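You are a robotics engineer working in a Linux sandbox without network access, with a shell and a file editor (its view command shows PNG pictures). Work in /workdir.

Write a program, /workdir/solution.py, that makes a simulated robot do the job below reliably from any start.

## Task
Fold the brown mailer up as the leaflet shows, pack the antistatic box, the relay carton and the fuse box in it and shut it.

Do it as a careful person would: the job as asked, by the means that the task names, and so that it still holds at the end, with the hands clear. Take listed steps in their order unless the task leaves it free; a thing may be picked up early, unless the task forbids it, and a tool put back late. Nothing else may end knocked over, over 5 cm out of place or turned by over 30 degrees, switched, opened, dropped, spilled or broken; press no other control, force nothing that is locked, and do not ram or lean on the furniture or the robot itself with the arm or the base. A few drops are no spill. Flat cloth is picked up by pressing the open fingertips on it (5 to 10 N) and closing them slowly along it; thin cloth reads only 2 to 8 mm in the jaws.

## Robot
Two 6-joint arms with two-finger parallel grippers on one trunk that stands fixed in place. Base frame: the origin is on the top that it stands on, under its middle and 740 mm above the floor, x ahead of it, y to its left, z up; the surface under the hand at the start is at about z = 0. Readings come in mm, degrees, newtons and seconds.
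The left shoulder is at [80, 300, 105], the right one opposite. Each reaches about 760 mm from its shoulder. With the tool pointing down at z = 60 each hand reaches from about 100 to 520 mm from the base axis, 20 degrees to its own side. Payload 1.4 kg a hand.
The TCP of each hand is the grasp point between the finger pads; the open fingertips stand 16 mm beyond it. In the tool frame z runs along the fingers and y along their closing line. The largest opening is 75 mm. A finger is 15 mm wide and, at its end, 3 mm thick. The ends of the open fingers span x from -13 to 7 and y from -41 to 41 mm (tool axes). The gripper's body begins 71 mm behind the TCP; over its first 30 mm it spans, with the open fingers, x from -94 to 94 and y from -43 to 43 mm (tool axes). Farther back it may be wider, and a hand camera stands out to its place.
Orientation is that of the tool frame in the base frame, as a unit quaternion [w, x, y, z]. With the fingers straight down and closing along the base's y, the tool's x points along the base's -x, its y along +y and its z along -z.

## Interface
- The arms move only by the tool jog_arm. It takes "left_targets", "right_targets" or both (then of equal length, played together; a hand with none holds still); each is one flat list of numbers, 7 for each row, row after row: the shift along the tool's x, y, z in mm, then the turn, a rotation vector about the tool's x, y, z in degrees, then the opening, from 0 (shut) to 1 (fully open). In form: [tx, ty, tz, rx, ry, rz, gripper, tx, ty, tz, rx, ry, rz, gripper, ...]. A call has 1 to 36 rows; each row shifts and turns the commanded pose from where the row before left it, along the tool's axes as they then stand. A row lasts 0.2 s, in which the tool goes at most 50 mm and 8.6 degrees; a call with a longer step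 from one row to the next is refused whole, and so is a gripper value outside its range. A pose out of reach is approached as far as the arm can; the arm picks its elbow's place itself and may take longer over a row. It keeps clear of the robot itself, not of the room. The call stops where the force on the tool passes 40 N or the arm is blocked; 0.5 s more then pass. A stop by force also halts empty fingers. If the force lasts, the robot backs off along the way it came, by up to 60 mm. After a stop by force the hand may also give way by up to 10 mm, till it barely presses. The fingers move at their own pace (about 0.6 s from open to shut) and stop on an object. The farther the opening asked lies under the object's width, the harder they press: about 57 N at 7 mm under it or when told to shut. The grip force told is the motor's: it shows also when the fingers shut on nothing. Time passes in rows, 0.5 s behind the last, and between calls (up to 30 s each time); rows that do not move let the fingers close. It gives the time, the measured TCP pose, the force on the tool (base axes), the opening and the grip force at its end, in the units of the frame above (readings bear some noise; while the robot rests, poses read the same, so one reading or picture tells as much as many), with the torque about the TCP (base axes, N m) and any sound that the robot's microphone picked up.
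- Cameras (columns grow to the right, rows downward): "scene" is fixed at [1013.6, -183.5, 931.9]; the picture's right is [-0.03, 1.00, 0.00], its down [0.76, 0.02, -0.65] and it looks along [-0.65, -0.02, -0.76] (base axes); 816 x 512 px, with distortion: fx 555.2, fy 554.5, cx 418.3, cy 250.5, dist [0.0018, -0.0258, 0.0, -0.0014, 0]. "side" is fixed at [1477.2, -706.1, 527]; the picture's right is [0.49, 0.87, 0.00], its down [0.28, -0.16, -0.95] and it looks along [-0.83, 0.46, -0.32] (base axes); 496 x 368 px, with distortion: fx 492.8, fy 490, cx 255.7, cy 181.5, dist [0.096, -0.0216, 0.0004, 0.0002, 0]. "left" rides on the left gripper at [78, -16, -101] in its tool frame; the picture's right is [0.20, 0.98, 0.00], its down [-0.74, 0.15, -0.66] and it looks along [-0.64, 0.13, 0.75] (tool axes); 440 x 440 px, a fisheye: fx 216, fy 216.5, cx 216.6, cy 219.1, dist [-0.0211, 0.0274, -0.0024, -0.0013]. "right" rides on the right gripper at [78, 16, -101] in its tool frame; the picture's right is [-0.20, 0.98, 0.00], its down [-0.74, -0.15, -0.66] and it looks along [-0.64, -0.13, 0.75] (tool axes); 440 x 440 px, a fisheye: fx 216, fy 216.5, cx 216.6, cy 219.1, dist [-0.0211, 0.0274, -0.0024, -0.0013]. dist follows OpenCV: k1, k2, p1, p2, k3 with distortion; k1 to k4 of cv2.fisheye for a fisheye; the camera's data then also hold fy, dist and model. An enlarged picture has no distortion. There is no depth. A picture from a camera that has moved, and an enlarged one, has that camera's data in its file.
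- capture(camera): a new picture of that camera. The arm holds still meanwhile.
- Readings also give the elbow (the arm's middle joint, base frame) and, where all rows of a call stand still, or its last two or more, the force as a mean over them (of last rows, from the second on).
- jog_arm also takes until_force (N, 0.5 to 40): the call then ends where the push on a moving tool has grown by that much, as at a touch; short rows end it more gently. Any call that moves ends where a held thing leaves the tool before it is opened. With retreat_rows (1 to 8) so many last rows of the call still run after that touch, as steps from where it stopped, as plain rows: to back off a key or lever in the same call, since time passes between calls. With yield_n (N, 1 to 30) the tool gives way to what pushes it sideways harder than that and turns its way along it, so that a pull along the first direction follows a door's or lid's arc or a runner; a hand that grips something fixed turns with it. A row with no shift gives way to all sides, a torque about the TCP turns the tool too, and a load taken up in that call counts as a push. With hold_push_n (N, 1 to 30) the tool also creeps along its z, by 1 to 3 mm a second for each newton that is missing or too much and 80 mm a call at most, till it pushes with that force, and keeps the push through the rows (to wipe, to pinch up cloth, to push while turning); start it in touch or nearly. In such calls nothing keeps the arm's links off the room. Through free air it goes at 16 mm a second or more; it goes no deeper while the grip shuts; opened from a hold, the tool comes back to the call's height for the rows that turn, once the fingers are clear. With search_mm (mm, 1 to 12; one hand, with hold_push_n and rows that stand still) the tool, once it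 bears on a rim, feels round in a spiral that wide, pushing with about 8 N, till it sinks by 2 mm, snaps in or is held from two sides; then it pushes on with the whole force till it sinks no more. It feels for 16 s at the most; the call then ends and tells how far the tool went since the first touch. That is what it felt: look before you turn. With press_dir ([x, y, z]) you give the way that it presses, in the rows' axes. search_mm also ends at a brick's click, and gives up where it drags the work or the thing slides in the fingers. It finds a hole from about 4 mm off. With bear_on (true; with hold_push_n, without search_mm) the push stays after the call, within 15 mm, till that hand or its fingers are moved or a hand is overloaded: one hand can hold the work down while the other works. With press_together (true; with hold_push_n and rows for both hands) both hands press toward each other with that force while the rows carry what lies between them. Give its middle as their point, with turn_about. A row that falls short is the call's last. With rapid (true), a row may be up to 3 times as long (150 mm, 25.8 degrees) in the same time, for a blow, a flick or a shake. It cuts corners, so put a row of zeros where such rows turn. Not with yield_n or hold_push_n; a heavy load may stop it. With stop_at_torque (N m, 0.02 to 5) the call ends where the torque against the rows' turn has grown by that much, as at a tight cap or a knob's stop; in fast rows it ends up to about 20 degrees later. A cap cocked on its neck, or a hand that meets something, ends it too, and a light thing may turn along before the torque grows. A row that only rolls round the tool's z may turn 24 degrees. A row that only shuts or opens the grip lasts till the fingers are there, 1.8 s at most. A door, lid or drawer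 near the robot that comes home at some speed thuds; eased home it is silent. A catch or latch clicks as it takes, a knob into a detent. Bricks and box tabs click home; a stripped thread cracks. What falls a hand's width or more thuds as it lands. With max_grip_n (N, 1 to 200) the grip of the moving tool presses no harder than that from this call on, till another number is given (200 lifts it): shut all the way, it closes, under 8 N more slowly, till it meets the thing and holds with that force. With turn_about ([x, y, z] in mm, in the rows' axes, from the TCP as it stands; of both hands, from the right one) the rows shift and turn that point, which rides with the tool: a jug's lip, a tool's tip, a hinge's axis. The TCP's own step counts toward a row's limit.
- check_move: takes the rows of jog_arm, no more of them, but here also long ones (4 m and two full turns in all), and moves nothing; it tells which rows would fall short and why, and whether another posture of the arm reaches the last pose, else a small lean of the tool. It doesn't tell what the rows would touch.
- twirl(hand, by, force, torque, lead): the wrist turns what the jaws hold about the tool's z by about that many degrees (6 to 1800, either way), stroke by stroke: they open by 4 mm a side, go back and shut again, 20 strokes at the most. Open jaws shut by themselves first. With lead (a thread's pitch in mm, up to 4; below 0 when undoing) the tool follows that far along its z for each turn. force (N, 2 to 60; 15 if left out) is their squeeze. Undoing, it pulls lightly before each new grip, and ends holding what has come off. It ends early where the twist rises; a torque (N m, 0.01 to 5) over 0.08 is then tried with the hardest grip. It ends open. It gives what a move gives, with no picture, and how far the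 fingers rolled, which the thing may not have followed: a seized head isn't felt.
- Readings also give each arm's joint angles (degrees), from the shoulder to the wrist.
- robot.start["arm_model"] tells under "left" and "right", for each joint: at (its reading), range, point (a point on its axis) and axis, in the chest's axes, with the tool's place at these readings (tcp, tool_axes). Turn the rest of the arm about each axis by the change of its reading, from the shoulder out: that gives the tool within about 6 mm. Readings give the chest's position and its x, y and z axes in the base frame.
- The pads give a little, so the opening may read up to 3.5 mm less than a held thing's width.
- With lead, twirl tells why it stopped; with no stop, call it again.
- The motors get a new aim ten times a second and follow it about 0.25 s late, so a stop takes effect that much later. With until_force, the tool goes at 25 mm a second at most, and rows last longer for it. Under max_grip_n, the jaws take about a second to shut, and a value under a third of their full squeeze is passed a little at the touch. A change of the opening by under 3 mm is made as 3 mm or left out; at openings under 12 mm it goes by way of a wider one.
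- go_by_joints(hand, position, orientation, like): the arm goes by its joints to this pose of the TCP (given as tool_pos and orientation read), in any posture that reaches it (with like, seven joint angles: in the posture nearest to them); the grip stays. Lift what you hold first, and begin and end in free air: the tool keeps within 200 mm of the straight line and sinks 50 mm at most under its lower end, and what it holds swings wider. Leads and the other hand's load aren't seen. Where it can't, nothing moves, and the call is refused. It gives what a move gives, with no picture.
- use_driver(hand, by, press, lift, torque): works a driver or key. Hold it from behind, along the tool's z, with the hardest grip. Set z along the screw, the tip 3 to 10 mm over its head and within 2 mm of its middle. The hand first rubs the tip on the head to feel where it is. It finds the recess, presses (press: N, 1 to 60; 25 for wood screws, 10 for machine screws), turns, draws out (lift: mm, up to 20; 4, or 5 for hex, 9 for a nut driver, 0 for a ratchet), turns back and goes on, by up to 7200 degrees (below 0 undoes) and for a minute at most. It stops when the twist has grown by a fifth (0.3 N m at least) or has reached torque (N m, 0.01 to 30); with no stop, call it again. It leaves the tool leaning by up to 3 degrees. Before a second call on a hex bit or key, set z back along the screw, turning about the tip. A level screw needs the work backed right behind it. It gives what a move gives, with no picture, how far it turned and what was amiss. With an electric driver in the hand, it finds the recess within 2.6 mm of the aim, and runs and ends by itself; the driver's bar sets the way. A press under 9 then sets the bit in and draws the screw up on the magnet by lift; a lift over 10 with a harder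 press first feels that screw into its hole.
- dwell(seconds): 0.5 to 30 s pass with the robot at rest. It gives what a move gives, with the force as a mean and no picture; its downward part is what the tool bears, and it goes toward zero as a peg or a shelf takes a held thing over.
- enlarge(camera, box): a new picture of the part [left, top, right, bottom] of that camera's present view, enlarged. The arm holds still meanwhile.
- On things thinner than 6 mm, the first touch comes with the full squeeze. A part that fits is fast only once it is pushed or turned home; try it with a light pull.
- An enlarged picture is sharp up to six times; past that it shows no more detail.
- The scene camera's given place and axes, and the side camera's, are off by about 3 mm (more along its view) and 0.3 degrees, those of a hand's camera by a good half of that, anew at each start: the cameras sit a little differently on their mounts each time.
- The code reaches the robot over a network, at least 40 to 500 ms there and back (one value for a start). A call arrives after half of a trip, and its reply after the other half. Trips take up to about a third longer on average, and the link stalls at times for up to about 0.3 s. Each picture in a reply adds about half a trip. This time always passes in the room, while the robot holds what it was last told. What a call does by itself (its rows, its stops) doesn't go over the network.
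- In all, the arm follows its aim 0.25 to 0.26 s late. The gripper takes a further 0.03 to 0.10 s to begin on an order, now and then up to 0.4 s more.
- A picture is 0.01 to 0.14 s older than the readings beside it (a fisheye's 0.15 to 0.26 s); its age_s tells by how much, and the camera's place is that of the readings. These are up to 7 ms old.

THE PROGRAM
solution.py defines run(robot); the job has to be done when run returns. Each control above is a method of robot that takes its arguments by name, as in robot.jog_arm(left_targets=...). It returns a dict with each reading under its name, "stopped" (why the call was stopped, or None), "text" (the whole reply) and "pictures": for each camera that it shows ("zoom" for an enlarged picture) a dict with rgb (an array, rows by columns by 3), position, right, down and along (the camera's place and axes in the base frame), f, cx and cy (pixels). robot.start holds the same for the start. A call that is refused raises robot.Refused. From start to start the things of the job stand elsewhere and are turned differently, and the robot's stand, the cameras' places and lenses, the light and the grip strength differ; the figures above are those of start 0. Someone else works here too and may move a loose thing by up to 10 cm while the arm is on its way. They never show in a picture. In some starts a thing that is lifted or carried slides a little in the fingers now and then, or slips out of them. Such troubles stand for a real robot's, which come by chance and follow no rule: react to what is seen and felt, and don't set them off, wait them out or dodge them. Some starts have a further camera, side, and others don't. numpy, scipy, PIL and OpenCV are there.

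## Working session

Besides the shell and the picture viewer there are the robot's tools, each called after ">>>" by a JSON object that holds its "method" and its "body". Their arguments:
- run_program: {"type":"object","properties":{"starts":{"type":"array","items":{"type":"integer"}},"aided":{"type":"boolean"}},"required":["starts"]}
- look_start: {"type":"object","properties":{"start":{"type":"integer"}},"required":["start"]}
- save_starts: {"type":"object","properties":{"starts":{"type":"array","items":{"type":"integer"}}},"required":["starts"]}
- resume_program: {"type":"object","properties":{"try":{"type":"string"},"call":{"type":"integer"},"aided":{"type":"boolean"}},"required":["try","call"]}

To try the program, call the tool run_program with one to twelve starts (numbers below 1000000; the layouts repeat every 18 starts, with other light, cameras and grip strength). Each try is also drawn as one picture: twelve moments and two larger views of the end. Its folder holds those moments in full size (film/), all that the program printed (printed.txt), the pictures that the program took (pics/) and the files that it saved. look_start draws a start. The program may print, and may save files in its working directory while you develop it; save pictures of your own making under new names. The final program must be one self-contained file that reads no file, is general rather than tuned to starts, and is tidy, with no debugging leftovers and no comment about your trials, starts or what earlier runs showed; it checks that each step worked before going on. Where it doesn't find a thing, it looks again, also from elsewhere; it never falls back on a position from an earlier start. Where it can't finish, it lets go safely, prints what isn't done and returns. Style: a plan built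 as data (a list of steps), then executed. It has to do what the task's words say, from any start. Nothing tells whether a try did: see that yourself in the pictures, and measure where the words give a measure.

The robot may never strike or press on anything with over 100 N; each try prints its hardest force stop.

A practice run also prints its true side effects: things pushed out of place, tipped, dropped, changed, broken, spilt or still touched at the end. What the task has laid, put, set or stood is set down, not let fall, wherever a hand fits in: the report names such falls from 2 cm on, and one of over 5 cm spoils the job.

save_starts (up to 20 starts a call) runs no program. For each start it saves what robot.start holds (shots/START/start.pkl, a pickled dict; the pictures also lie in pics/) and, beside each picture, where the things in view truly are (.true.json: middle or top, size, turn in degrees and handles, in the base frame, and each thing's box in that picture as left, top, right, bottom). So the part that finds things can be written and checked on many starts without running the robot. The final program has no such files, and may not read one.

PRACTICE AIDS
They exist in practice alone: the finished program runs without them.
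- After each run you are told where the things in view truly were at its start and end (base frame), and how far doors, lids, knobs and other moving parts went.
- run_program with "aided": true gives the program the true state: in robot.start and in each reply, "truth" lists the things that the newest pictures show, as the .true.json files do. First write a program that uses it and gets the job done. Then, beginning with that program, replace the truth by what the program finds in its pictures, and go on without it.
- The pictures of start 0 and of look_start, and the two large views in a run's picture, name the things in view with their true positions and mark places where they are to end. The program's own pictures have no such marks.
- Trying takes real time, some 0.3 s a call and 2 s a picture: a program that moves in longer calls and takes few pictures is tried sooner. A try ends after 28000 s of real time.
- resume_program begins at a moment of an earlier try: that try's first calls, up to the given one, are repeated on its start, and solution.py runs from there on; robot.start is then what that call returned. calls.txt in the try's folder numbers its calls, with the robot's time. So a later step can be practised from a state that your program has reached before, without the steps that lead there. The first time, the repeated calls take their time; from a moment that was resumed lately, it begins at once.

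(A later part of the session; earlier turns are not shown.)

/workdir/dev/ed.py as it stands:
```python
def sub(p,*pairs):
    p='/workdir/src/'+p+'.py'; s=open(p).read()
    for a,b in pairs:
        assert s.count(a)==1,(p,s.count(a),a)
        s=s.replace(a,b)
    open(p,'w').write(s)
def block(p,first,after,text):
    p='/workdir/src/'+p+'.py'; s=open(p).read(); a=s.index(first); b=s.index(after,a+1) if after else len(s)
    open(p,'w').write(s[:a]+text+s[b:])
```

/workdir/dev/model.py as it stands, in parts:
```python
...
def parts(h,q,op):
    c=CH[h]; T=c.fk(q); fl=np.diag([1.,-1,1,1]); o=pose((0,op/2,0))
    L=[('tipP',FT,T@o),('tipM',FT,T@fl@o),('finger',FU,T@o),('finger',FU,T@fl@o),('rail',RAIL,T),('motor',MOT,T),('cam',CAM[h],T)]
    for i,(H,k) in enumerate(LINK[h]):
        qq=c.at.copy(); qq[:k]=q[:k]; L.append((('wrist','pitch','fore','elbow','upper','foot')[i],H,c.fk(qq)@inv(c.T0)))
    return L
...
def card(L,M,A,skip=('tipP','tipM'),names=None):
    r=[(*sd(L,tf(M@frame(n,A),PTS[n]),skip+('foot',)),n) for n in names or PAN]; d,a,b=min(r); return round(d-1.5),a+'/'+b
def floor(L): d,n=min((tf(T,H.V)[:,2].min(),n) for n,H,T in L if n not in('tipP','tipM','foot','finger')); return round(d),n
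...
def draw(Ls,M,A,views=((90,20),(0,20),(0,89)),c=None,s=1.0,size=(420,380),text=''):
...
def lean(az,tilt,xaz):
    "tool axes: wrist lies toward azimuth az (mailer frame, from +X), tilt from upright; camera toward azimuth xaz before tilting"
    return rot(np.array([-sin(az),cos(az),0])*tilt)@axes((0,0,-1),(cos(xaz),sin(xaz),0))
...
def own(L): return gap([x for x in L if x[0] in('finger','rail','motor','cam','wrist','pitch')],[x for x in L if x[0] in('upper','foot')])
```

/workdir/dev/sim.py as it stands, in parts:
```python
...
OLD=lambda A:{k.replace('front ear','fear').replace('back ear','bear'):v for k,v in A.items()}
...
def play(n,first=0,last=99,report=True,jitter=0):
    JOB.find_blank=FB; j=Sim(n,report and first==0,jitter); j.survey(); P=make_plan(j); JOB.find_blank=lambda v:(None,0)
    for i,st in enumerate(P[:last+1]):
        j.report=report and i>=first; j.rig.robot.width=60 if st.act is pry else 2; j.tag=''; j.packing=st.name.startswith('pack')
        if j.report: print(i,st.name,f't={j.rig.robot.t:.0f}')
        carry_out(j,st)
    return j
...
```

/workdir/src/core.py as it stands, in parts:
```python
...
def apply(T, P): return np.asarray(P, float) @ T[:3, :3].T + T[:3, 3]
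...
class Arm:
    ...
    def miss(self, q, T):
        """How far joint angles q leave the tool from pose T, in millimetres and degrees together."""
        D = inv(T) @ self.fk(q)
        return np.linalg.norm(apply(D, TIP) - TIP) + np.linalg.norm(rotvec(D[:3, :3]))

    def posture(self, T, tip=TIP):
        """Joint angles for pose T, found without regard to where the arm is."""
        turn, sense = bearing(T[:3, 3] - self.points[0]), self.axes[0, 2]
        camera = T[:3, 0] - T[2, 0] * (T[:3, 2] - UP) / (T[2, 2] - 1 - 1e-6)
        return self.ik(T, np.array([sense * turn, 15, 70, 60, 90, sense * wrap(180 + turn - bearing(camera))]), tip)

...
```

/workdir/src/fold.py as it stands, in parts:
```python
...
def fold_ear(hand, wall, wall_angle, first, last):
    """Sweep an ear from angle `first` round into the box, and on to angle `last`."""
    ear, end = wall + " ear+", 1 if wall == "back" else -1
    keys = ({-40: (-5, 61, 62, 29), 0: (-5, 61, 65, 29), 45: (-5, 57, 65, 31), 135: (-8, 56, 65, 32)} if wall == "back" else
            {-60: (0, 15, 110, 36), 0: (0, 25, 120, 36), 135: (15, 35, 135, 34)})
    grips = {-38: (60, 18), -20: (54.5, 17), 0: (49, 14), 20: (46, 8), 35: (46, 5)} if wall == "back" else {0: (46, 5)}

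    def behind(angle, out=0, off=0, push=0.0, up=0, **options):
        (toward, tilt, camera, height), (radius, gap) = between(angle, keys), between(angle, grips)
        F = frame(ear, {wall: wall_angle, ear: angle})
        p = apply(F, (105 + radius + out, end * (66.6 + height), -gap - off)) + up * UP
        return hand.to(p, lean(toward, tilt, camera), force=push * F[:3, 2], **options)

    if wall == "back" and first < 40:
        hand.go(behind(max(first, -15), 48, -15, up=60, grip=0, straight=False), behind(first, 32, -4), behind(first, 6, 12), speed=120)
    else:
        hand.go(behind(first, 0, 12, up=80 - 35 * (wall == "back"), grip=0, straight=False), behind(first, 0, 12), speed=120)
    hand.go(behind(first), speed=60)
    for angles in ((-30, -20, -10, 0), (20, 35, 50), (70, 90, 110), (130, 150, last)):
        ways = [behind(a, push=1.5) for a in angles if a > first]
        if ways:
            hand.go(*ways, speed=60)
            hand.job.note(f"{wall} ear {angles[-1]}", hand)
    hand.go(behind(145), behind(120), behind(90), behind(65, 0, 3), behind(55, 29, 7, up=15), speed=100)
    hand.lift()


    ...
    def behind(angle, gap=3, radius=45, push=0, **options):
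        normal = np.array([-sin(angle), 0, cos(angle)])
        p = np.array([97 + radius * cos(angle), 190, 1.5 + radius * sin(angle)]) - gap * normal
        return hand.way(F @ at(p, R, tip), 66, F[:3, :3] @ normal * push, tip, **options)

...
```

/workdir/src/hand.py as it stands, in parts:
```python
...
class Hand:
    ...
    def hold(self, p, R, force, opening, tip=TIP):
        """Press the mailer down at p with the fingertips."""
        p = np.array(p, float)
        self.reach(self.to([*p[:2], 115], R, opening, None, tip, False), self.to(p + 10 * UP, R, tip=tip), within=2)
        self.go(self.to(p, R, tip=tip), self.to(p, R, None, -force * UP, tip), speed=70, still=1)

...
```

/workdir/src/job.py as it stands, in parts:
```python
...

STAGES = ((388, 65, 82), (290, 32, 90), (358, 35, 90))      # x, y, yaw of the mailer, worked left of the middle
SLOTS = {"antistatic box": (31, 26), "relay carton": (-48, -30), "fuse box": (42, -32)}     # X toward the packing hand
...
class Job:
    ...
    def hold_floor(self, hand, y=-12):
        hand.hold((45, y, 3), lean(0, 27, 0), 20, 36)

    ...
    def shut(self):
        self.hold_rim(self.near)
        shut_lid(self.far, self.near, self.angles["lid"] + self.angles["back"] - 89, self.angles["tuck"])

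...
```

```bash
cd /workdir/dev; sed -n 1,200p model.py | grep -n "def \|^[A-Z]" | head -30; cat > t24.py <<'EOF'
from sim import *
j=play(1,99,8,report=False); j.stage=2
import model,itertools
h=j.near; k=h.side
def ear_angle(P,A):
    for a in range(-70,40,3):
        if model.card(P,j.M,OLD({**A,'back ear'+k:a}),skip=(),names=['bear'+k])[0]<=0: 
            for b in range(a,60,3):
                if model.card(P,j.M,OLD({**A,'back ear'+k:b}),skip=(),names=['bear'+k])[0]>0: return b
    return -99
for toward,tilt,cam,z in itertools.product((-12,0),(56,62),(30,45,60),(27,)):
    o=[]
    for X,Y in((146,136),(143,121),(150,103),(154,85)):
        w=h.to((X,Y,z),lean(toward,tilt,cam)); q=h.arm.posture(w.T); P=model.parts(h.name,q,0); A={**j.angles,'back':82,'lid':-20,'wing+':6,'wing-':6}
        o.append(f"w{model.card(P,j.M,OLD(A),skip=(),names=['wing'+k,'lid'])[0]} f{model.floor(P)[0]} o{model.own(P)[0]} m{h.arm.miss(q,w.T):.0f} e{ear_angle(P,A)}")
    print(toward,tilt,cam,z,' | '.join(o))
EOF
time python t24.py
```

```text
5:AM=pickle.load(open('/workdir/shots/0/start.pkl','rb'))['arm_model']; CH={h:Chain(AM[h]) for h in('left','right')}
6:def mir(p): p=np.array(p,float); return np.vstack([p,p[::-1]*[-1,1]])
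7:def miry(p): p=np.array(p,float); return np.vstack([p,p[::-1]*[1,-1]])
8:PAN={'base':(None,None,None,mir([(108.3,-66.6),(108.3,66.6)])),
21:def frame(n,A):
25:def tf(T,P): return np.asarray(P,float)@T[:3,:3].T+T[:3,3]
26:def _pts(poly,step=7):
31:PTS={n:_pts(PAN[n][3]) for n in PAN}
34:    def __init__(s,V):
38:    def d(s,P): return (P@s.E[:,:3].T+s.E[:,3]).max(1)
39:def boxv(lo,hi): return [(x,y,z) for x in(lo[0],hi[0]) for y in(lo[1],hi[1]) for z in(lo[2],hi[2])]
40:def cyl(a,b,r):
43:FT=Hull([(x,y,z) for xs,z,t in(((-4,7),16,3),((-27,7),-10,7)) for x in xs for y in(0,t)])
44:FU=Hull([(x,y,z) for xs,z,t in(((-27,7),-10,7),((-45,7),-30,14),((-68,7),-47,21),((-93,7),-56,24),((-93,7),-66,28)) for x in xs for y in(0,t)])
45:RAIL=Hull(boxv((-95,-43,-90),(7,43,-66))); MOT=Hull(cyl((-44,0,-90),(-44,0,-145),31))
46:CAM={h:Hull(boxv((72,s*18-15,-124),(100,s*18+15,-94))+boxv((-20,-12,-140),(-15,12,-125))) for h,s in(('left',-1),('right',1))}
47:def _link(h):
50:LINK={h:_link(h) for h in CH}
51:def parts(h,q,op):
57:MAST=[('mast',Hull(cyl((0,0,0),(0,0,60),50)),np.eye(4)),('pole',Hull(cyl((0,0,0),(0,0,700),20)),np.eye(4))]
58:def sd(L,P,skip=()):
65:def cloud(L,skip=()): return np.vstack([tf(T,H.P) for n,H,T in L if n not in skip])
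66:def gap(L1,L2):
68:def card(L,M,A,skip=('tipP','tipM'),names=None):
70:def floor(L): d,n=min((tf(T,H.V)[:,2].min(),n) for n,H,T in L if n not in('tipP','tipM','foot','finger')); return round(d),n
71:def solve(h,T,q=None):
79:def draw(Ls,M,A,views=((90,20),(0,20),(0,89)),c=None,s=1.0,size=(420,380),text=''):
101:def axes(z,x):
103:def place(x,y,yaw): return pose((x,y,0),rot([0,0,yaw]))
105:TIP=np.array([1.5,0,16.])
-12 56 30 27 w-6 f30 o33 m0 e-40 | w0 f30 o45 m0 e-19 | w15 f30 o54 m0 e5 | w26 f30 o69 m0 e20
-12 56 45 27 w7 f41 o25 m0 e-28 | w11 f41 o35 m0 e2 | w21 f41 o47 m0 e14 | w29 f41 o59 m0 e23
-12 56 60 27 w13 f38 o22 m0 e-4 | w14 f38 o35 m0 e17 | w24 f38 o43 m0 e17 | w32 f38 o58 m0 e23
-12 62 30 27 w2 f16 o33 m0 e-99 | w7 f16 o44 m0 e-16 | w20 f16 o55 m0 e5 | w31 f16 o67 m0 e20
-12 62 45 27 w13 f31 o26 m0 e-25 | w17 f31 o35 m0 e2 | w28 f31 o47 m0 e17 | w37 f31 o59 m0 e20
-12 62 60 27 w21 f28 o24 m0 e-7 | w22 f28 o35 m0 e14 | w31 f28 o48 m0 e14 | w38 f28 o57 m0 e20
0 56 30 27 w-3 f19 o24 m0 e-99 | w-6 f19 o37 m0 e-31 | w9 f19 o49 m0 e-7 | w19 f19 o61 m0 e11
0 56 45 27 w2 f33 o14 m0 e-99 | w7 f33 o23 m0 e-22 | w17 f33 o38 m0 e-1 | w24 f33 o50 m0 e14
0 56 60 27 w14 f40 o7 m0 e-99 | w14 f40 o19 m0 e-10 | w22 f40 o30 m0 e5 | w28 f40 o44 m0 e14
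0 62 30 27 w8 f5 o25 m0 e-99 | w3 f5 o36 m0 e-31 | w14 f5 o49 m0 e-7 | w26 f5 o65 m0 e8
0 62 45 27 w9 f19 o16 m0 e-99 | w13 f19 o25 m0 e-19 | w25 f19 o38 m0 e-1 | w32 f19 o49 m0 e11
0 62 60 27 w21 f30 o6 m0 e-99 | w21 f30 o19 m0 e-7 | w30 f30 o33 m0 e-1 | w35 f30 o44 m0 e11
real	0m8.498s
user	0m8.436s
sys	0m0.247s
```

```bash
cd /workdir/dev; python - <<'EOF'
from ed import *
sub('fold',('''{-40: (-5, 61, 62, 29), 0: (-5, 61, 65, 29), 45: (-5, 57, 65, 31), 135: (-8, 56, 65, 32)}''','''{-20: (-3, 62, 44, 28), 45: (-5, 58, 60, 31), 135: (-8, 56, 65, 32)}'''),
('''{-38: (60, 18), -20: (54.5, 17), 0: (49, 14), 20: (46, 8), 35: (46, 5)}''','''{-38: (60, 20), -20: (54, 17), 0: (48, 14), 20: (46, 8), 35: (46, 5)}'''),
('behind(first, 32, -4), behind(first, 6, 12)','behind(first, 34, -9), behind(first, 6, 11)'))
sub('job',('(358, 35, 90))','(365, 35, 90))'),('hand.hold((45, y, 3), lean(0, 27, 0), 20, 36)','hand.hold((38, y, 3), lean(0, 32, 0), 20, 36)'))
EOF
sed -n 79,100p model.py; grep -n "def close" -A32 steps.py | cut -c1-220
```

```text
def draw(Ls,M,A,views=((90,20),(0,20),(0,89)),c=None,s=1.0,size=(420,380),text=''):
    c=M[:3,3]+[-40,0,70] if c is None else np.array(c); ims=[]
    for az,el in views:
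        R=rot([0,0,az])@rot([0,-el,0]); u,v,w=R[:,1],-R[:,2],R[:,0]; F=[]
        for n in PAN:
            P=tf(M@frame(n,A),np.c_[PAN[n][3],np.full(len(PAN[n][3]),1.5)]); F.append((P,(110,160,210),True))
        for k,L in enumerate(Ls):
            for n,H,T in L:
                V=tf(T,H.V)
                for f in H.F: F.append((V[f],((150,110,90),(90,140,90),(150,150,150))[min(k,2)],False))
        W,Hh=size; im=np.full((Hh,W,3),255,np.uint8); zb=np.full((Hh,W),-1e9); X,Y=np.meshgrid(np.arange(W),np.arange(Hh))
        for P,col,edge in F:
            Q=np.c_[(P-c)@u*s+W/2,(P-c)@v*s+Hh/2,(P-c)@w*s]; N=np.cross(Q-Q[0],np.roll(Q,-1,0)-Q[0]).sum(0)
            if abs(N[2])<1e-3: continue
            x0,y0=np.clip(Q[:,:2].min(0).astype(int),0,(W,Hh)); x1,y1=np.clip(Q[:,:2].max(0).astype(int)+2,0,(W,Hh))
            if x1<=x0 or y1<=y0: continue
            m=np.zeros((y1-y0,x1-x0),np.uint8); pp=np.round(Q[:,:2]-[x0,y0]).astype(np.int32); cv2.fillPoly(m,[pp],1)
            if edge: cv2.polylines(m,[pp],True,2)
            sl=np.s_[y0:y1,x0:x1]; z=np.clip(Q[0,2]-(N[0]*(X[sl]-Q[0,0])+N[1]*(Y[sl]-Q[0,1]))/N[2],Q[:,2].min(),Q[:,2].max()); ok=(m>0)&(z>zb[sl]); zb[sl][ok]=z[ok]
            sh=0.55+0.45*abs(N@[.3,-.5,.8])/np.linalg.norm(N); im[sl][ok]=np.array(col)*sh; im[sl][ok&(m==2)]=(20,40,60)
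        ims.append(im)
    o=np.hstack(ims); cv2.putText(o,text,(4,14),0,0.5,(0,0,200),1); return o
107:def close(g,h,L0=-16,t0=57):
108-    show='L TF RLW LLW'; V=lambda *a,**k:vee(g,h,*a,**k); o=OTHER[h]; s=SIDE[o]
109-    R=ml(s,0,62,0); tip=np.array([7,0,16.]); P=lambda z,x=101:g.at([s*x,-42,z],R,tip)
110-    T=V(L0,t0,out=15).T
111-    g.move(**{h:[Way(pose(g.W([SIDE[h]*125,0,65]))@T,75,straight=False),pose(g.W([0,0,45]))@T,V(L0,t0,out=15,more=20)],o:[Way(P(110,140),30,straight=False),P(95),P(80)]},still=1); g.settle(h,o,within=2)
112-    g.move(**{o:[P(71),Way(P(71),force=-15*UP,tip=tip)]},speed=50,still=1); g.tell('hold',o,h,show=show)
113-    for L in(L0,-5,8,20):
114-        g.move(**{h:V(L,t0,b=37,more=10,out=-2,turn=1.2*(L>L0))},speed=50); g.tell(f'lid {L}',h,show=show)
115-    g.look(P=(0,40,110))
116-    for t,D,m in((t0,0,0),(72,2,0),(87,3,0),(102,3.5,-2),(117,4,-4),(120,4,-7)):
117-        follow(g,h,V(17,t,b=37,down=D,turn=0.6,more=m)); g.tell(f'fold {t}',h,show=show)
118-    for L in(26,35,43):
119-        follow(g,h,V(L,120,b=37,down=3,turn=0.6,more=-7),0.4); g.tell(f'lid {L}',h,show=show)
120-    T=g.arm[o].true(); g.move(**{o:[T,pose(g.W([s*50,0,40]))@T]}); g.tell('free',h,show=show)
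121-    for L in(52,61,70):
122-        follow(g,h,V(L,120,b=37,down=3*(70-L)/30,turn=0.6,more=-7),0.4); g.tell(f'lid {L}',h,show=show)
123-    g.look(P=(0,20,90))
124-    a=g.arm[h]; R=a.fk(a.goal)[:3,:3]; sg=np.sign(R[:,1]@g.W([0,1,0])); fin=lambda op:np.array([7,sg*op/2,16]); p=apply(a.fk(a.goal),fin(a.grip)); R1=g.M[:3,:3]@ml(SIDE[h],0,55,0)
125-    for op,k in((38,.3),(52,.6),(70,1)):
126-        follow(g,h,Way(at(p,blend(pose(R=R),pose(R=R1),k)[:3,:3],fin(op)),op,-0.5*UP,fin(op)),0.3); g.tell(f'open {op}',h,show=show)
127-    for z in(90,80,71):
128-        follow(g,h,Way(at([*p[:2],z],R1,fin(70)),70,-2*UP,fin(70)),0.6); g.tell(f'down {z}',h,show=show)
129-    g.move(**{h:Way(at([*p[:2],70],R1,fin(70)),70,-10*UP,fin(70))},still=3); g.tell('press',h,show=show); g.look(P=(0,20,60))
130-    a.trim*=0; g.letgo(h); g.robot.dwell(seconds=5); g.look(P=(0,20,60))
```

```bash
cd /workdir/dev; cat > t25.py <<'EOF'
from sim import *
j=play(5,99,22,report=False); print(j.angles)
ims=[]
def note(tag,*a):
    if tag in('lid',):
        A=j.rig.arm; L=[[p for p in model.parts(h,A[h].goal,A[h].grip) if p[0] not in('foot','upper')] for h in HANDS]
        ims.append(model.draw(L,j.M,OLD({**j.angles,'back':89,'lid':20}),views=((90,0),(180,10),(0,89)),c=apply(j.M,(0,40,150)),s=1.1,size=(560,420)))
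j.note=note; j.shut(); cv2.imwrite('/workdir/out/m1.png',np.vstack(ims))
EOF
python t25.py
```

```text
{'base': 0.0, 'front': 92, 'back': 83, 'lid': -14, 'tuck': 57, 'outer+': 90, 'top+': 80, 'inner+': 99, 'front ear+': 90, 'back ear+': 90, 'wing+': 92, 'outer-': 90, 'top-': 80, 'inner-': 99, 'front ear-': 90, 'back ear-': 90, 'wing-': 92}
```

View /workdir/out/m1.png

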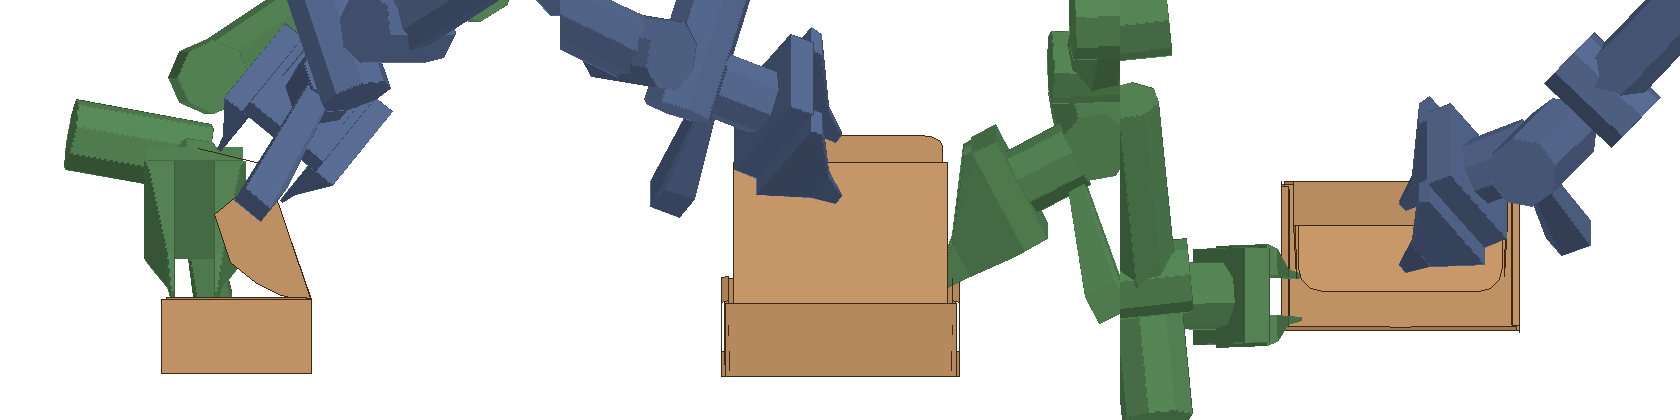

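```bash
cd /workdir; ls; wc -l src/*.py; cat solution.py; cat dev/tap.py; cat dev/o.sh
```

```text
dev
out
pics
runs
shots
solution.py
src
start0
  285 src/core.py
  275 src/fold.py
   79 src/hand.py
  465 src/job.py
   96 src/plan.py
   88 src/shape.py
  281 src/sight.py
  212 src/track.py
 1781 total
import sys; sys.path.insert(0,'/workdir/dev')
from tap import *
def run(robot): go(robot)
"""harness: logs, truth comparison, dataset, resume"""
import sys,pickle,glob,os,traceback,time; sys.path[:0]=['/workdir/src']
from plan import *
np.set_printoptions(suppress=True,precision=1,linewidth=200)
NAMES={'back wall':'back','front wall':'front','lid':'lid','tuck flap':'tuck'}
for w,k in(('right','+'),('left','-')):
    for a,b in(('back ear','back ear'),('front ear','front ear'),('inner wall','inner'),('outer wall','outer'),('wall top','top'),('lid wing','wing')): NAMES[f'{w} {a}']=b+k
short=lambda n:''.join(w[0] for w in n.rstrip('+-').split()).upper().replace('T','T' if n=='tuck' else 't')+(n[-1] if n[-1] in'+-' else '')
f0=lambda v:','.join(f'{x:.0f}' for x in v)
class Tap:
    def __init__(s,robot): s.robot,s.start,s.Refused,s.calls,s.A,s.P,s.t,s.fresh=robot,robot.start,robot.Refused,0,{},{},0,set(); s.see(robot.start)
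    def __getstate__(s): return {k:v for k,v in s.__dict__.items() if k not in('robot','Refused')}
    def __setstate__(s,d): s.__dict__.update(d)
    def see(s,r):
        t=r.get('truth') or []; s.t=r.get('t',s.t)
        for x in t['things'] if isinstance(t,dict) else t:
            n=NAMES.get(x['name'][13:])
            if n and 'now' in x: s.A[n]=x['now']; s.fresh.add(n)
            elif 'centre' in x and 'yaw' in x: s.P[x['name']]=(*x['centre'],x['yaw'],x.get('tilt',0)); s.fresh.add(x['name'])
    def __getattr__(s,name):
        if name.startswith('_') or name=='robot': raise AttributeError(name)
        def call(**kw):
            s.calls+=1
            try: r=getattr(s.robot,name)(**kw)
            except s.Refused as e: print('  REFUSED',name,str(e)[:150]); raise
            s.see(r)
            if name=='jog_arm':
                extra=[l for l in r['text'].split('\n') if not l.startswith(('t:','left_','right_','chest','truth','stops so far','hardest press')) and 'joints allow' not in l]
                if extra: print(f'  NOTE c{s.calls}',' / '.join(extra)[:170])
            return r
        return call
def _slim(v):
    d={k:x for k,x in v.__dict__.items() if k not in('log','tint','maps')}; d['lens']={k:x for k,x in v.lens.items() if k!='rgb'}; return d
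View.__getstate__=_slim
def pack_view(v):
    L=dict(v.lens); L['rgb']=cv2.imencode('.png',L['rgb'])[1]; return dict(camera=v.camera,lens=L,T=v.T,table=v.table,posture=getattr(v,'posture',None))
class Lab(Job):
    aid=True; D=np.eye(4); step=''; n=0; detail=''; probe=False; share=''
    def truth(s):
        b=s.rig.robot.P.get('brown mailer'); return None if b is None else s.D@place(b[0],b[1],b[3])
    def off(s,T,U): D=inv(T)@U; return f'({D[0,3]:.1f},{D[1,3]:.1f},{heading(D):.1f})'
    def save(s,kind,views,**kw):
        tap=s.rig.robot; s.n+=1
        pickle.dump(dict(kind=kind,step=s.step,views=[pack_view(v) for v in views],M=s.M,angles=dict(s.angles),true=s.truth(),A=dict(tap.A),P=dict(tap.P),fresh=set(tap.fresh),D=s.D,table=s.table,
            q={h:(a.q,a.offset,a.opening) for h,a in s.rig.arm.items()},model=tap.start['arm_model'],**kw),open(f'{"probe" if kind=="probe" else "look"}{s.n:02d}.pkl','wb'))
    def calibrate(s,stations):
        V=Job.calibrate(s,stations); E=s.eyes; s.D=np.eye(4); T=s.truth()
        print(' calib',len(E.sightings),'sightings',''.join(v.camera[:2]+' ' for v,*_ in E.sightings),'rms',np.sqrt((E.misfit**2).mean()).round(2),'L',E.errors['left'][6:],'R',E.errors['right'][6:],'M-true',T is not None and s.off(T,s.M))
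        s.save('calib',V)
        if T is not None: s.D=s.M@inv(T)
        return V
    def spot(s,item,views,z=0,near=None):
        r=Job.spot(s,item,views,z,near); b=s.rig.robot.P.get(item.name)
        if near is not None: s.save('spot',views,item=item.name,T=item.T,found=r)
        if r and b: U=s.D@place(b[0],b[1],b[3]); U=U@place(0,0,180*(abs(heading(inv(U)@item.T))>90)); print('  spot',item.name[:5],views[0].camera,len(views),f0(b),s.off(U,item.T))
        else: print('  spot',item.name[:5],r,item.T is not None and f0([*item.T[:2,3],heading(item.T)]))
        return r
    def measure(s,views,expected):
        tap=s.rig.robot; s.save('look',views,expected=expected); T=s.truth(); was=s.M
        ok=True
        if s.aid: s.M=T; s.angles.update(tap.A)
        else: ok=Job.measure(s,views,expected)
        show=[c for c in PANELS if c in expected or (c in tap.fresh and abs(tap.A.get(c,0)-s.angles[c])>6 and not(c[-1] in'+-' and is_rolled(s.angles,c[-1]) and 'wing' not in c))]
        print(f' look{s.n} {s.share} t={tap.t:.0f} M=({f0([*s.M[:2,3],heading(s.M)])}) moved{s.off(was,s.M)}',*([] if s.aid or T is None else ['err'+s.off(T,s.M)]),*[f'{short(c)}={s.angles[c]:.0f}'+(f'[{tap.A[c]:.0f}]' if c in tap.A and not s.aid else '') for c in show],
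              *([f'tilt {tap.P["brown mailer"][4]}'] if T is not None and tap.P['brown mailer'][4] else []))
        tap.fresh.clear(); return ok
    def note(s,tag,*hands):
        tap=s.rig.robot
        if tag.startswith('share'): s.share=tag[6:]; return
        if s.probe and hands and not tag.startswith(('press','top','shut','pry')): h=hands[0]; tap.fresh.clear(); s.save('probe',[s.eyes.capture(h.name)],tag=tag,bend=h.arm.bend,goal=h.arm.goal,command=h.arm.command)
        o=f'   . {tag} c{tap.calls}'
        for h in hands:
            a=h.arm; p=h.tip(); o+=f' {h.name[0]}({f0(p)}) e({f0(p-apply(h.local(a.fk(a.goal)),TIP))}) o{a.opening:.1f} g{a.squeeze:.0f}'
            if a.opening>20: o+=' F'+'/'.join(','.join(f'{x:.1f}' for x in h.tip(finger(k,a.opening-3))) for k in(1,-1))
        if s.detail and tag.startswith(s.detail): tap.enlarge(camera=h.name,box=[140,160,300,260])
        T=s.truth(); o+=' '+' '.join(f'{short(c)}={v:.0f}' for c,v in tap.A.items() if abs(v-s.angles[c])>3)
        print(o,s.off(s.M,T) if T is not None else '')
def find_state(pattern,t):
    """the saved state, among runs matching the pattern, whose last call ended at time t"""
    for d in sorted(glob.glob(f'/workdir/runs/{pattern}_start*'),reverse=True):
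        if not os.path.exists(d+'/calls.txt') or not os.path.exists(d+'/out.txt'): continue
        T={l.split()[0]:l.split()[1] for l in open(d+'/calls.txt') if len(l.split())>2}
        for l in open(d+'/out.txt'):
            if l.startswith(('#','END')):
                c=l.split()[-2][1:]
                if c in T and abs(float(T[c])-t)<0.06:
                    f=f"{d}/step{int(l.split()[0][1:]):02d}.pkl" if l[0]=='#' else sorted(glob.glob(d+'/step*.pkl'))[-1]
                    print('resumed',f[14:]); return pickle.load(open(f,'rb'))
def go(robot,aid=True,last=99,resume=None,first=0,after=None,probe=False):
    sys.stdout=open('out.txt','w',buffering=1)
    try:
        if resume:
            j=find_state(resume,robot.start['t']); tap=j.rig.robot; tap.robot,tap.Refused=robot,robot.Refused; first=j.next
            for it in j.items: it.__class__=Item
        else:
            j=Lab(Tap(robot)); tap=j.rig.robot; j.step='survey'; j.aid=aid
            carry_out(j,Step('survey',j.survey,done=lambda:j.near is not None,look=False))
        j.aid=aid; j.probe=probe
        for i,st in list(enumerate(make_plan(j)))[first:last+1]:
            j.next=i; j.step=st.name; pickle.dump(j,open(f'step{i:02d}.pkl','wb')); print(f'#{i} {st.name} c{tap.calls} t={tap.t:.0f}')
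            carry_out(j,st)
        j.next=last+1; pickle.dump(j,open(f'step{last+1:02d}.pkl','wb')); print(f'END c{tap.calls} t={tap.t:.0f}')
        if after: after(j)
    except Failed as e: print('FAILED',e)
    except Exception: print(traceback.format_exc()[-900:])
# usage: o.sh [run] [start] [v]
cd /workdir; R=${1:-$(ls runs | tail -1 | cut -d_ -f1)}; for d in runs/${R}_start${2:-*}; do echo "== $d"; if [ -n "$3" ]; then cut -c1-200 $d/out.txt; else grep -v '^   \.\|^  spot\|^ calib\|NOTE c[0-9]* hardest' $d/out.txt | awk '/^#/{n=0} /NOTE|stopped/{n++; if(n>5) next} {print}' | cut -c1-130; fi; done
```

```bash
cd /workdir; cat src/core.py src/shape.py
```

```text
from functools import partial
import numpy as np, cv2
from scipy.spatial.transform import Rotation
from scipy.optimize import least_squares
from scipy.ndimage import gaussian_filter1d

HANDS = ("left", "right")
UP = np.array([0.0, 0.0, 1.0])
TIP = np.array([1.5, 0.0, 16.0])             # end of the shut fingers, tool axes
JOINTS = [0, 1, 3, 4, 5, 6]                  # the readings that belong to real joints
STIFFNESS = np.array([80, 80, 80, 10, 10, 10.0])       # N m / rad
STICTION = np.array([0.16, 0.17, 0.25, 0.24, 0.22, 0.18])   # degrees that a joint trails
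MARGIN = np.array([[2, 56, 2, 2, 9, 2.0], [2, 2, 2, 2, 9, 2.0]])     # degrees kept from the joints' ends
TRUNK = [(0 * UP, 70 * UP, 55), (0 * UP, 700 * UP, 25)]


def sin(a): return np.sin(np.radians(a))
def cos(a): return np.cos(np.radians(a))
def unit(v): return np.asarray(v, float) / np.linalg.norm(v)
def wrap(a): return (a + 180) % 360 - 180
def rot(v): return cv2.Rodrigues(np.radians(np.asarray(v, float)))[0]
def rotvec(R): return np.degrees(Rotation.from_matrix(R).as_rotvec())
def apply(T, P): return np.asarray(P, float) @ T[:3, :3].T + T[:3, 3]
def inv(T): return pose(-T[:3, :3].T @ T[:3, 3], T[:3, :3].T)
def place(x, y, yaw): return pose((x, y, 0), rot([0, 0, yaw]))
def bearing(v): return np.degrees(np.arctan2(v[1], v[0]))
def heading(T): return bearing(T[:3, 0])


def pose(p=(0, 0, 0), R=None):
    T = np.eye(4)
    T[:3, 3] = p
    if R is not None:
        T[:3, :3] = R
    return T


def blend(A, B, s):
    turn = rotvec(A[:3, :3].T @ B[:3, :3])
    return pose(A[:3, 3] + s * (B[:3, 3] - A[:3, 3]), A[:3, :3] @ rot(s * turn))


def axes(z, x):
    z = unit(z)
    x = unit(np.asarray(x, float) - np.dot(x, z) * z)
    return np.c_[x, np.cross(z, x), z]


def lean(toward, tilt, camera):
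    """Tool axes: fingers down, camera at azimuth `camera`, then the wrist tilted to azimuth `toward`."""
    return rot(np.array([-sin(toward), cos(toward), 0]) * tilt) @ axes(-UP, (cos(camera), sin(camera), 0))


def at(p, R, tip=TIP):
    """The tool pose with axes R that puts the tool's point `tip` at p."""
    return pose(np.asarray(p, float) - R @ tip, R)


def to_segment(points, a, b):
    """Distances of points from the segment a-b."""
    share = np.clip((points - a) @ (b - a) / ((b - a) @ (b - a) + 1e-9), 0, 1)
    return np.linalg.norm(points - a - share[..., None] * (b - a), axis=-1)


class Failed(Exception):
    """A step did not work."""


class Way:
    """A point of a path: true tool pose, opening (mm), and a force to be put on the point `tip`."""

    def __init__(self, T=None, grip=None, force=None, tip=TIP, straight=True):
        self.T, self.grip, self.force, self.tip, self.straight = T, grip, force, tip, straight


class Arm:
    def __init__(self, name, model, reading):
        self.name = name
        self.zero = np.array(model["at"])[JOINTS]
        self.limits = np.array(model["range"], float)[JOINTS]
        self.points = np.array(model["point"])[JOINTS] + [0, 0, 105]
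        self.axes = np.array([unit(a) for a in np.array(model["axis"])[JOINTS]])
        u, _, v = np.linalg.svd(np.array(model["tool_axes"]).T)
        self.tool = pose(np.array(model["tcp"]) + [0, 0, 105], u @ v)
        self.offset = np.zeros(6)            # true joint angles less the readings
        self.trim = np.zeros(6)
        self.read(reading)
        self.grip, self.way = min(75.0, self.opening), Way()
        self.restart()

    def read(self, r):
        w, x, y, z = r[self.name + "_orientation"]
        self.measured = pose(r[self.name + "_tool_pos"], Rotation.from_quat([x, y, z, w]).as_matrix())
        self.q = np.array(r[self.name + "_joint angles"])[JOINTS]
        self.opening = r[self.name + "_opening"]
        self.squeeze = r[self.name + "_finger_force"]

    def restart(self):
        """The robot has dropped its aim and goes on from where it stands."""
        self.command = self.measured
        self.goal, self.bend, self.drag = self.q + self.offset, np.zeros(6), np.zeros(6)
        self.trim = np.zeros(6)

    def correct(self, offset):
        self.goal, self.offset = self.goal - self.offset + offset, offset

    def chain(self, q):
        R, t, points, turn_axes = np.eye(3), np.zeros(3), [], []
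        for p, a, angle in zip(self.points, self.axes, q - self.zero):
            points.append(R @ p + t)
            turn_axes.append(R @ a)
            Q = rot(a * angle)
            t, R = t + R @ (p - Q @ p), R @ Q
        return pose(t, R) @ self.tool, np.array(points), np.array(turn_axes)

    def fk(self, q):
        return self.chain(q)[0]

    def ik(self, T, q=None, tip=TIP):
        """True joint angles for pose T; at a joint's end the tip's place goes before the tool's turn."""
        low, high = self.limits[:, 0] + self.offset + MARGIN[0], self.limits[:, 1] + self.offset - MARGIN[1]
        q = np.clip(self.goal if q is None else q, low, high)
        for _ in range(60):
            F, P, A = self.chain(q)
            x = apply(F, tip)
            error = np.r_[apply(T, tip) - x, 40 * np.radians(rotvec(T[:3, :3] @ F[:3, :3].T))]
            J = np.vstack([np.cross(A, x - P).T, 40 * A.T])
            for _ in range(2):
                step = np.degrees(np.linalg.solve(J.T @ J + 4 * np.eye(6), J.T @ error))
                held = ((q <= low) & (step < 0)) | ((q >= high) & (step > 0))
                if not held.any():
                    break
                J[:, held] = 0
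            q = np.clip(q + step * min(1, 20 / (np.abs(step).max() + 1e-9)), low, high)
            if np.abs(step).max() < 0.005:
                break
        return q

    def links(self, q):
        """The arm as capsules (end, end, radius): foot, upper arm, then forearm, wrist and gripper."""
        T, P, A = self.chain(q)
        side = 18 if self.name == "right" else -18
        gripper = [((-44, 0, -95), (-44, 0, -150), 33), ((-78, -48, -78), (-78, 48, -78), 20), ((-10, -48, -78), (-10, 48, -78), 20),
                   ((86, side, -110), (-15, 0, -135), 18), ((86, side, -102), (86, side, -116), 22)]
        return [(P[0] * (1, 1, 0), P[0] * (1, 1, 0) + 110 * UP, 52), (P[1], P[2], 36), (P[2], P[3], 42),
                (P[4] - 55 * A[4], P[4] + 35 * A[4], 36)] + [(apply(T, a), apply(T, b), r) for a, b, r in gripper]

    def clearance(self, q):
        """How far (mm) wrist and gripper keep from the arm's own foot and upper arm and from the trunk."""
        links = self.links(q)
        points = np.array([(a, (a + b) / 2, b) for a, b, _ in links[3:]])
        radii = np.array([[r] for _, _, r in links[3:]])
        return min((to_segment(points, a, b) - radii - r).min() for a, b, r in links[:2] + TRUNK)

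    def miss(self, q, T):
        """How far joint angles q leave the tool from pose T, in millimetres and degrees together."""
        D = inv(T) @ self.fk(q)
        return np.linalg.norm(apply(D, TIP) - TIP) + np.linalg.norm(rotvec(D[:3, :3]))

    def posture(self, T, tip=TIP):
        """Joint angles for pose T, found without regard to where the arm is."""
        turn, sense = bearing(T[:3, 3] - self.points[0]), self.axes[0, 2]
        camera = T[:3, 0] - T[2, 0] * (T[:3, 2] - UP) / (T[2, 2] - 1 - 1e-6)
        return self.ik(T, np.array([sense * turn, 15, 70, 60, 90, sense * wrap(180 + turn - bearing(camera))]), tip)

    def solve(self, T, clear=22):
        """Joint angles that reach T clear of the robot itself; None if there are none."""
        q = self.posture(T)
        return q if self.miss(q, T) < 1.5 and self.clearance(q) > clear else None

    def true(self):
        return self.fk(self.q + self.offset) @ inv(self.fk(self.q)) @ self.measured

    def tip(self, tip=TIP):
        return apply(self.true(), tip)

    def yielding(self, q, force, tip):
        """How far the soft joints give when the point `tip` presses with `force`."""
        if force is None:
            return np.zeros(6)
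        T, P, A = self.chain(q)
        return np.degrees(np.cross(A, apply(T, tip) - P) @ np.asarray(force, float) / 1000 / STIFFNESS)

    def pull(self, gain, limit):
        """Trim the aim by a share of what the joints lag."""
        self.trim = np.clip(self.trim + gain * (self.goal - self.offset - self.q), -limit, limit)

    def leg(self, way):
        """The stretch from the present goal to `way`: a function of 0..1 that gives joint angles and their give."""
        knots, start, end = [self.goal], self.bend, self.bend
        if way.T is not None and way.straight:
            shift, A = pose(way.tip), self.fk(self.goal)
            count = int(max(np.linalg.norm(way.T[:3, 3] - A[:3, 3]) / 25, np.linalg.norm(rotvec(A[:3, :3].T @ way.T[:3, :3])) / 12)) + 1
            for i in range(1, count + 1):
                knots.append(self.ik(blend(A @ shift, way.T @ shift, i / count) @ inv(shift), knots[-1], way.tip))
        elif way.T is not None:
            last = min((self.ik(way.T, tip=way.tip), self.posture(way.T, way.tip)), key=lambda q: self.miss(q, way.T))
            heights = [apply(self.fk(q), TIP)[2] for q in (self.goal, last)]
            for s in np.linspace(0, 1, 7)[1:]:
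                q = self.goal + s * (last - self.goal)
                sag = np.interp(s, (0, 1), heights) - apply(self.fk(q), TIP)[2]
                knots.append(self.ik(pose(sag * UP) @ self.fk(q), q) if sag > 1 else q)
        if way.T is not None or way.force is not None:
            end = self.yielding(knots[-1], way.force, way.tip)
        self.grip = self.grip if way.grip is None else way.grip
        self.way = self.way if way.T is None else way
        places = np.linspace(0, 1, len(knots))
        return lambda s: (np.array([np.interp(s, places, joint) for joint in np.transpose(knots)]), start + s * (end - start))

    def row(self, q, bend):
        """The jog row that takes the aim on to the true joint angles q, allowing for give and friction."""
        self.drag = np.clip(self.drag + 0.5 * (q - self.goal), -STICTION, STICTION)
        self.goal, self.bend = q, bend
        aim = q + bend + self.drag + self.trim - self.offset
        aim = self.fk(np.clip(aim, self.limits[:, 0] + 0.5, self.limits[:, 1] - 0.5))
        step, self.command = inv(self.command) @ aim, aim
        return [*step[:3, 3], *rotvec(step[:3, :3]), self.grip / 75]


class Rig:
    """Moves the two arms through true poses."""

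    def __init__(self, robot):
        self.robot, self.heard = robot, ""
        self.arm = {h: Arm(h, robot.start["arm_model"][h], robot.start) for h in HANDS}

    def move(self, speed=200, turn=36, still=0, squeeze=None, **paths):
        """Lead each named hand along its list of Ways, both in step, then wait `still` rows."""
        stopped = self.play(self.rows(paths, speed, turn, still), squeeze)
        if stopped and "left the tool" in stopped:
            rest = {h: [Way(a.way.T, None, a.way.force, a.way.tip)] for h, a in self.arm.items()}
            stopped = self.play(self.rows(rest, min(speed, 80), turn, still), squeeze)
        if stopped:
            raise Failed("the arm stopped: " + stopped)

    def rows(self, paths, speed, turn, still):
        rows, marks = {h: [] for h in paths}, np.linspace(0, 1, 25)
        for i in range(max(map(len, paths.values()))):
            legs = {h: self.arm[h].leg(path[i] if i < len(path) else Way()) for h, path in paths.items()}
            time = np.full(24, 1e-3)
            for h, leg in legs.items():
                angles = [sum(leg(s)) for s in marks]
                poses = [self.arm[h].fk(q) for q in angles]
                steps = [inv(A) @ B for A, B in zip(poses, poses[1:])]
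                time = np.max([time, [np.linalg.norm(D[:3, 3]) / speed for D in steps],
                               [np.linalg.norm(rotvec(D[:3, :3])) / turn for D in steps],
                               np.abs(np.diff(angles, axis=0)).max(1) / 70], axis=0)
            time = np.r_[0, np.cumsum(time)]
            for s in np.interp(np.linspace(0, time[-1], int(np.ceil(time[-1] / 0.19)) + 1)[1:], time, marks):
                for h, leg in legs.items():
                    rows[h].append(self.arm[h].row(*leg(s)))
        return {h: rows[h] + [[0.0] * 6 + [self.arm[h].grip / 75]] * still for h in rows}

    def play(self, rows, squeeze):
        """Send the rows; returns why the robot stopped, or None."""
        rows = {h: list(r) for h, r in rows.items()}
        while any(rows.values()):
            parts = {h: r[:36] for h, r in rows.items()}
            options = {h + "_targets": [float(x) for row in part for x in row] for h, part in parts.items()}
            if squeeze is not None:
                options["max_grip_n"] = squeeze
            try:
                reply = self.robot.jog_arm(**options)
            except self.robot.Refused as refusal:
                reply = dict(self.robot.dwell(seconds=0.5), stopped=str(refusal))
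            for arm in self.arm.values():
                arm.read(reply)
            self.heard += reply["text"].partition("heard:")[2].partition("\n")[0]
            short = [h for h in HANDS if h + " hand out of reach" in reply["text"]]
            if reply["stopped"] or short:
                for h in HANDS if reply["stopped"] else short:
                    self.arm[h].restart()
                return reply["stopped"] or "out of reach"
            rows = {h: r[36:] for h, r in rows.items()}
        return None

    def settle(self, *hands, within=1.2):
        """In free air: trim the aim until the hands stand where they should."""
        for _ in range(3):
            off = [h for h in hands if np.linalg.norm(self.arm[h].tip() - apply(self.arm[h].fk(self.arm[h].goal), TIP)) > within]
            if not off:
                return
            for h in off:
                self.arm[h].pull(0.8, 1)
            self.move(still=1, **{h: [Way()] for h in off})
from core import *


# ---------------------------------------------------------------- the mailer
# Its frame: X along the base, +Y toward the lid. A panel is (parent, point on its hinge, way out, outline).

def arc(x, y, radius, first, last, count):
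    return [(x + radius * cos(a), y + radius * sin(a)) for a in np.linspace(first, last, count)]


def disc(x, y, radius):
    return np.array(arc(x, y, radius, 0, 330, 12))


def mirrored(points, flip):
    points = np.array(points, float)
    return np.vstack([points, points[::-1] * flip])


PANELS = {
    "base": (None, None, None, mirrored([(108.3, -66.6), (108.3, 66.6)], (-1, 1))),
    "front": ("base", (0, -66.6), (0, -1), mirrored([*arc(0, -134, 11, 60, 0, 2), (105, -134), (105, -66.6)], (-1, 1))),
    "back": ("base", (0, 66.6), (0, 1), mirrored([(105, 66.6), (105, 134.6)], (-1, 1))),
    "lid": ("back", (0, 134.6), (0, 1), mirrored([(97, 134.6), (97, 263.5)], (-1, 1))),
    "tuck": ("lid", (0, 263.5), (0, 1), mirrored([(92.8, 263.5), *arc(70.8, 303.5, 22, 0, 90, 4)], (-1, 1))),
}
for s, k in ((1, "+"), (-1, "-")):
    for name, parent, hinge, outline in (
            ("outer", "base", 108.3, mirrored([(108.3, 68), (176.3, 68)], (1, -1))),
            ("top", "outer" + k, 176.3, mirrored([(176.3, 63.6), (183, 63.6)], (1, -1))),
            ("inner", "top" + k, 183, mirrored([(183, 63.6), (248, 60)], (1, -1))),
            ("front ear", "front", 105, [(105, -69.5), (105, -132.5), (142, -130), (166, -117), (166, -70)]),
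            ("back ear", "back", 105, [(105, 69.5), (105, 132.5), (142, 130), (166, 117), (166, 70)]),
            ("wing", "lid", 97, [(97, 135), (112, 140), (124, 148), (140, 165), (155.4, 190), (155.4, 236), (97, 257)])):
        PANELS[name + k] = (parent, (s * hinge, 0), (s, 0), np.array(outline, float) * (s, 1))

BLANK = mirrored([*arc(0, -134, 11, 90, 0, 4), (105, -134), (105, -132.5), (142, -130), (166, -117), (166, -73),
                  (163, -69.5), (176.3, -68), (176.3, -63.6), (248, -60), (248, -46.5), (250, -45), (250, -25),
                  (248, -23), (248, 23), (250, 25), (250, 45), (248, 46.5), (248, 60), (176.3, 63.6), (176.3, 68),
                  (163, 69.5), (166, 73), (166, 117), (142, 130), (105, 132.5), (105, 134.6), (100, 136), (112, 140),
                  (124, 148), (140, 165), (155.4, 190), (155.4, 236), (97, 257), (97, 263.3), (92.8, 263.3),
                  *arc(70.8, 303.5, 22, 0, 90, 5)], (-1, 1))


def frame(panel, angles):
    """Takes a panel's points on the flat blank to where they are with the creases at `angles`."""
    parent, hinge, out, _ = PANELS[panel]
    if parent is None:
        return np.eye(4)
    p, R = np.array([*hinge, 1.5]), rot(np.array([out[1], -out[0], 0]) * angles.get(panel, 0))
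    return frame(parent, angles) @ pose(p - R @ p, R)


def lifted(points, z=0.0):
    return np.c_[points, np.zeros(len(points)) + z]


def depth(outline, point):
    """How far (mm) a point lies inside an outline; below 0 outside."""
    return cv2.pointPolygonTest(np.asarray(outline, np.float32)[:, :2].copy(), (float(point[0]), float(point[1])), True)


def along(outline, step):
    """Points along an anticlockwise outline, with their outward normals."""
    points, normals = [], []
    for a, b in zip(outline, np.roll(outline, -1, 0)):
        length = np.linalg.norm(b - a)
        if length >= 8:
            t, count = (b - a) / length, max(1, int((length - 3) / step))
            points += [a + (1.5 + (i + 0.5) / count * (length - 3)) * t for i in range(count)]
            normals += [(t[1], -t[0])] * count
    return np.array(points), np.array(normals)


class Item:
    def __init__(self, name, size, tint):
        self.name, self.size, self.tint = name, np.array(size, float), np.array(tint)
        self.corners = np.array([(x, y, z) for z in (0, 1) for x, y in ((.5, .5), (-.5, .5), (-.5, -.5), (.5, -.5))]) * size
        self.T = None

    def outline(self, T=None):
        return apply(self.T if T is None else T, self.corners[:4])[:, :2]


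CARD_TINT = np.array([0.092, -0.073])        # tints are (log red/green, log blue/green), less the table's
ITEMS = {"antistatic box": ((105, 54, 18), (0.30, 0.26)),
         "relay carton": ((70, 45, 18), (-0.50, 0.65)),
         "fuse box": ((56, 36, 17), (0.07, -0.72))}
```

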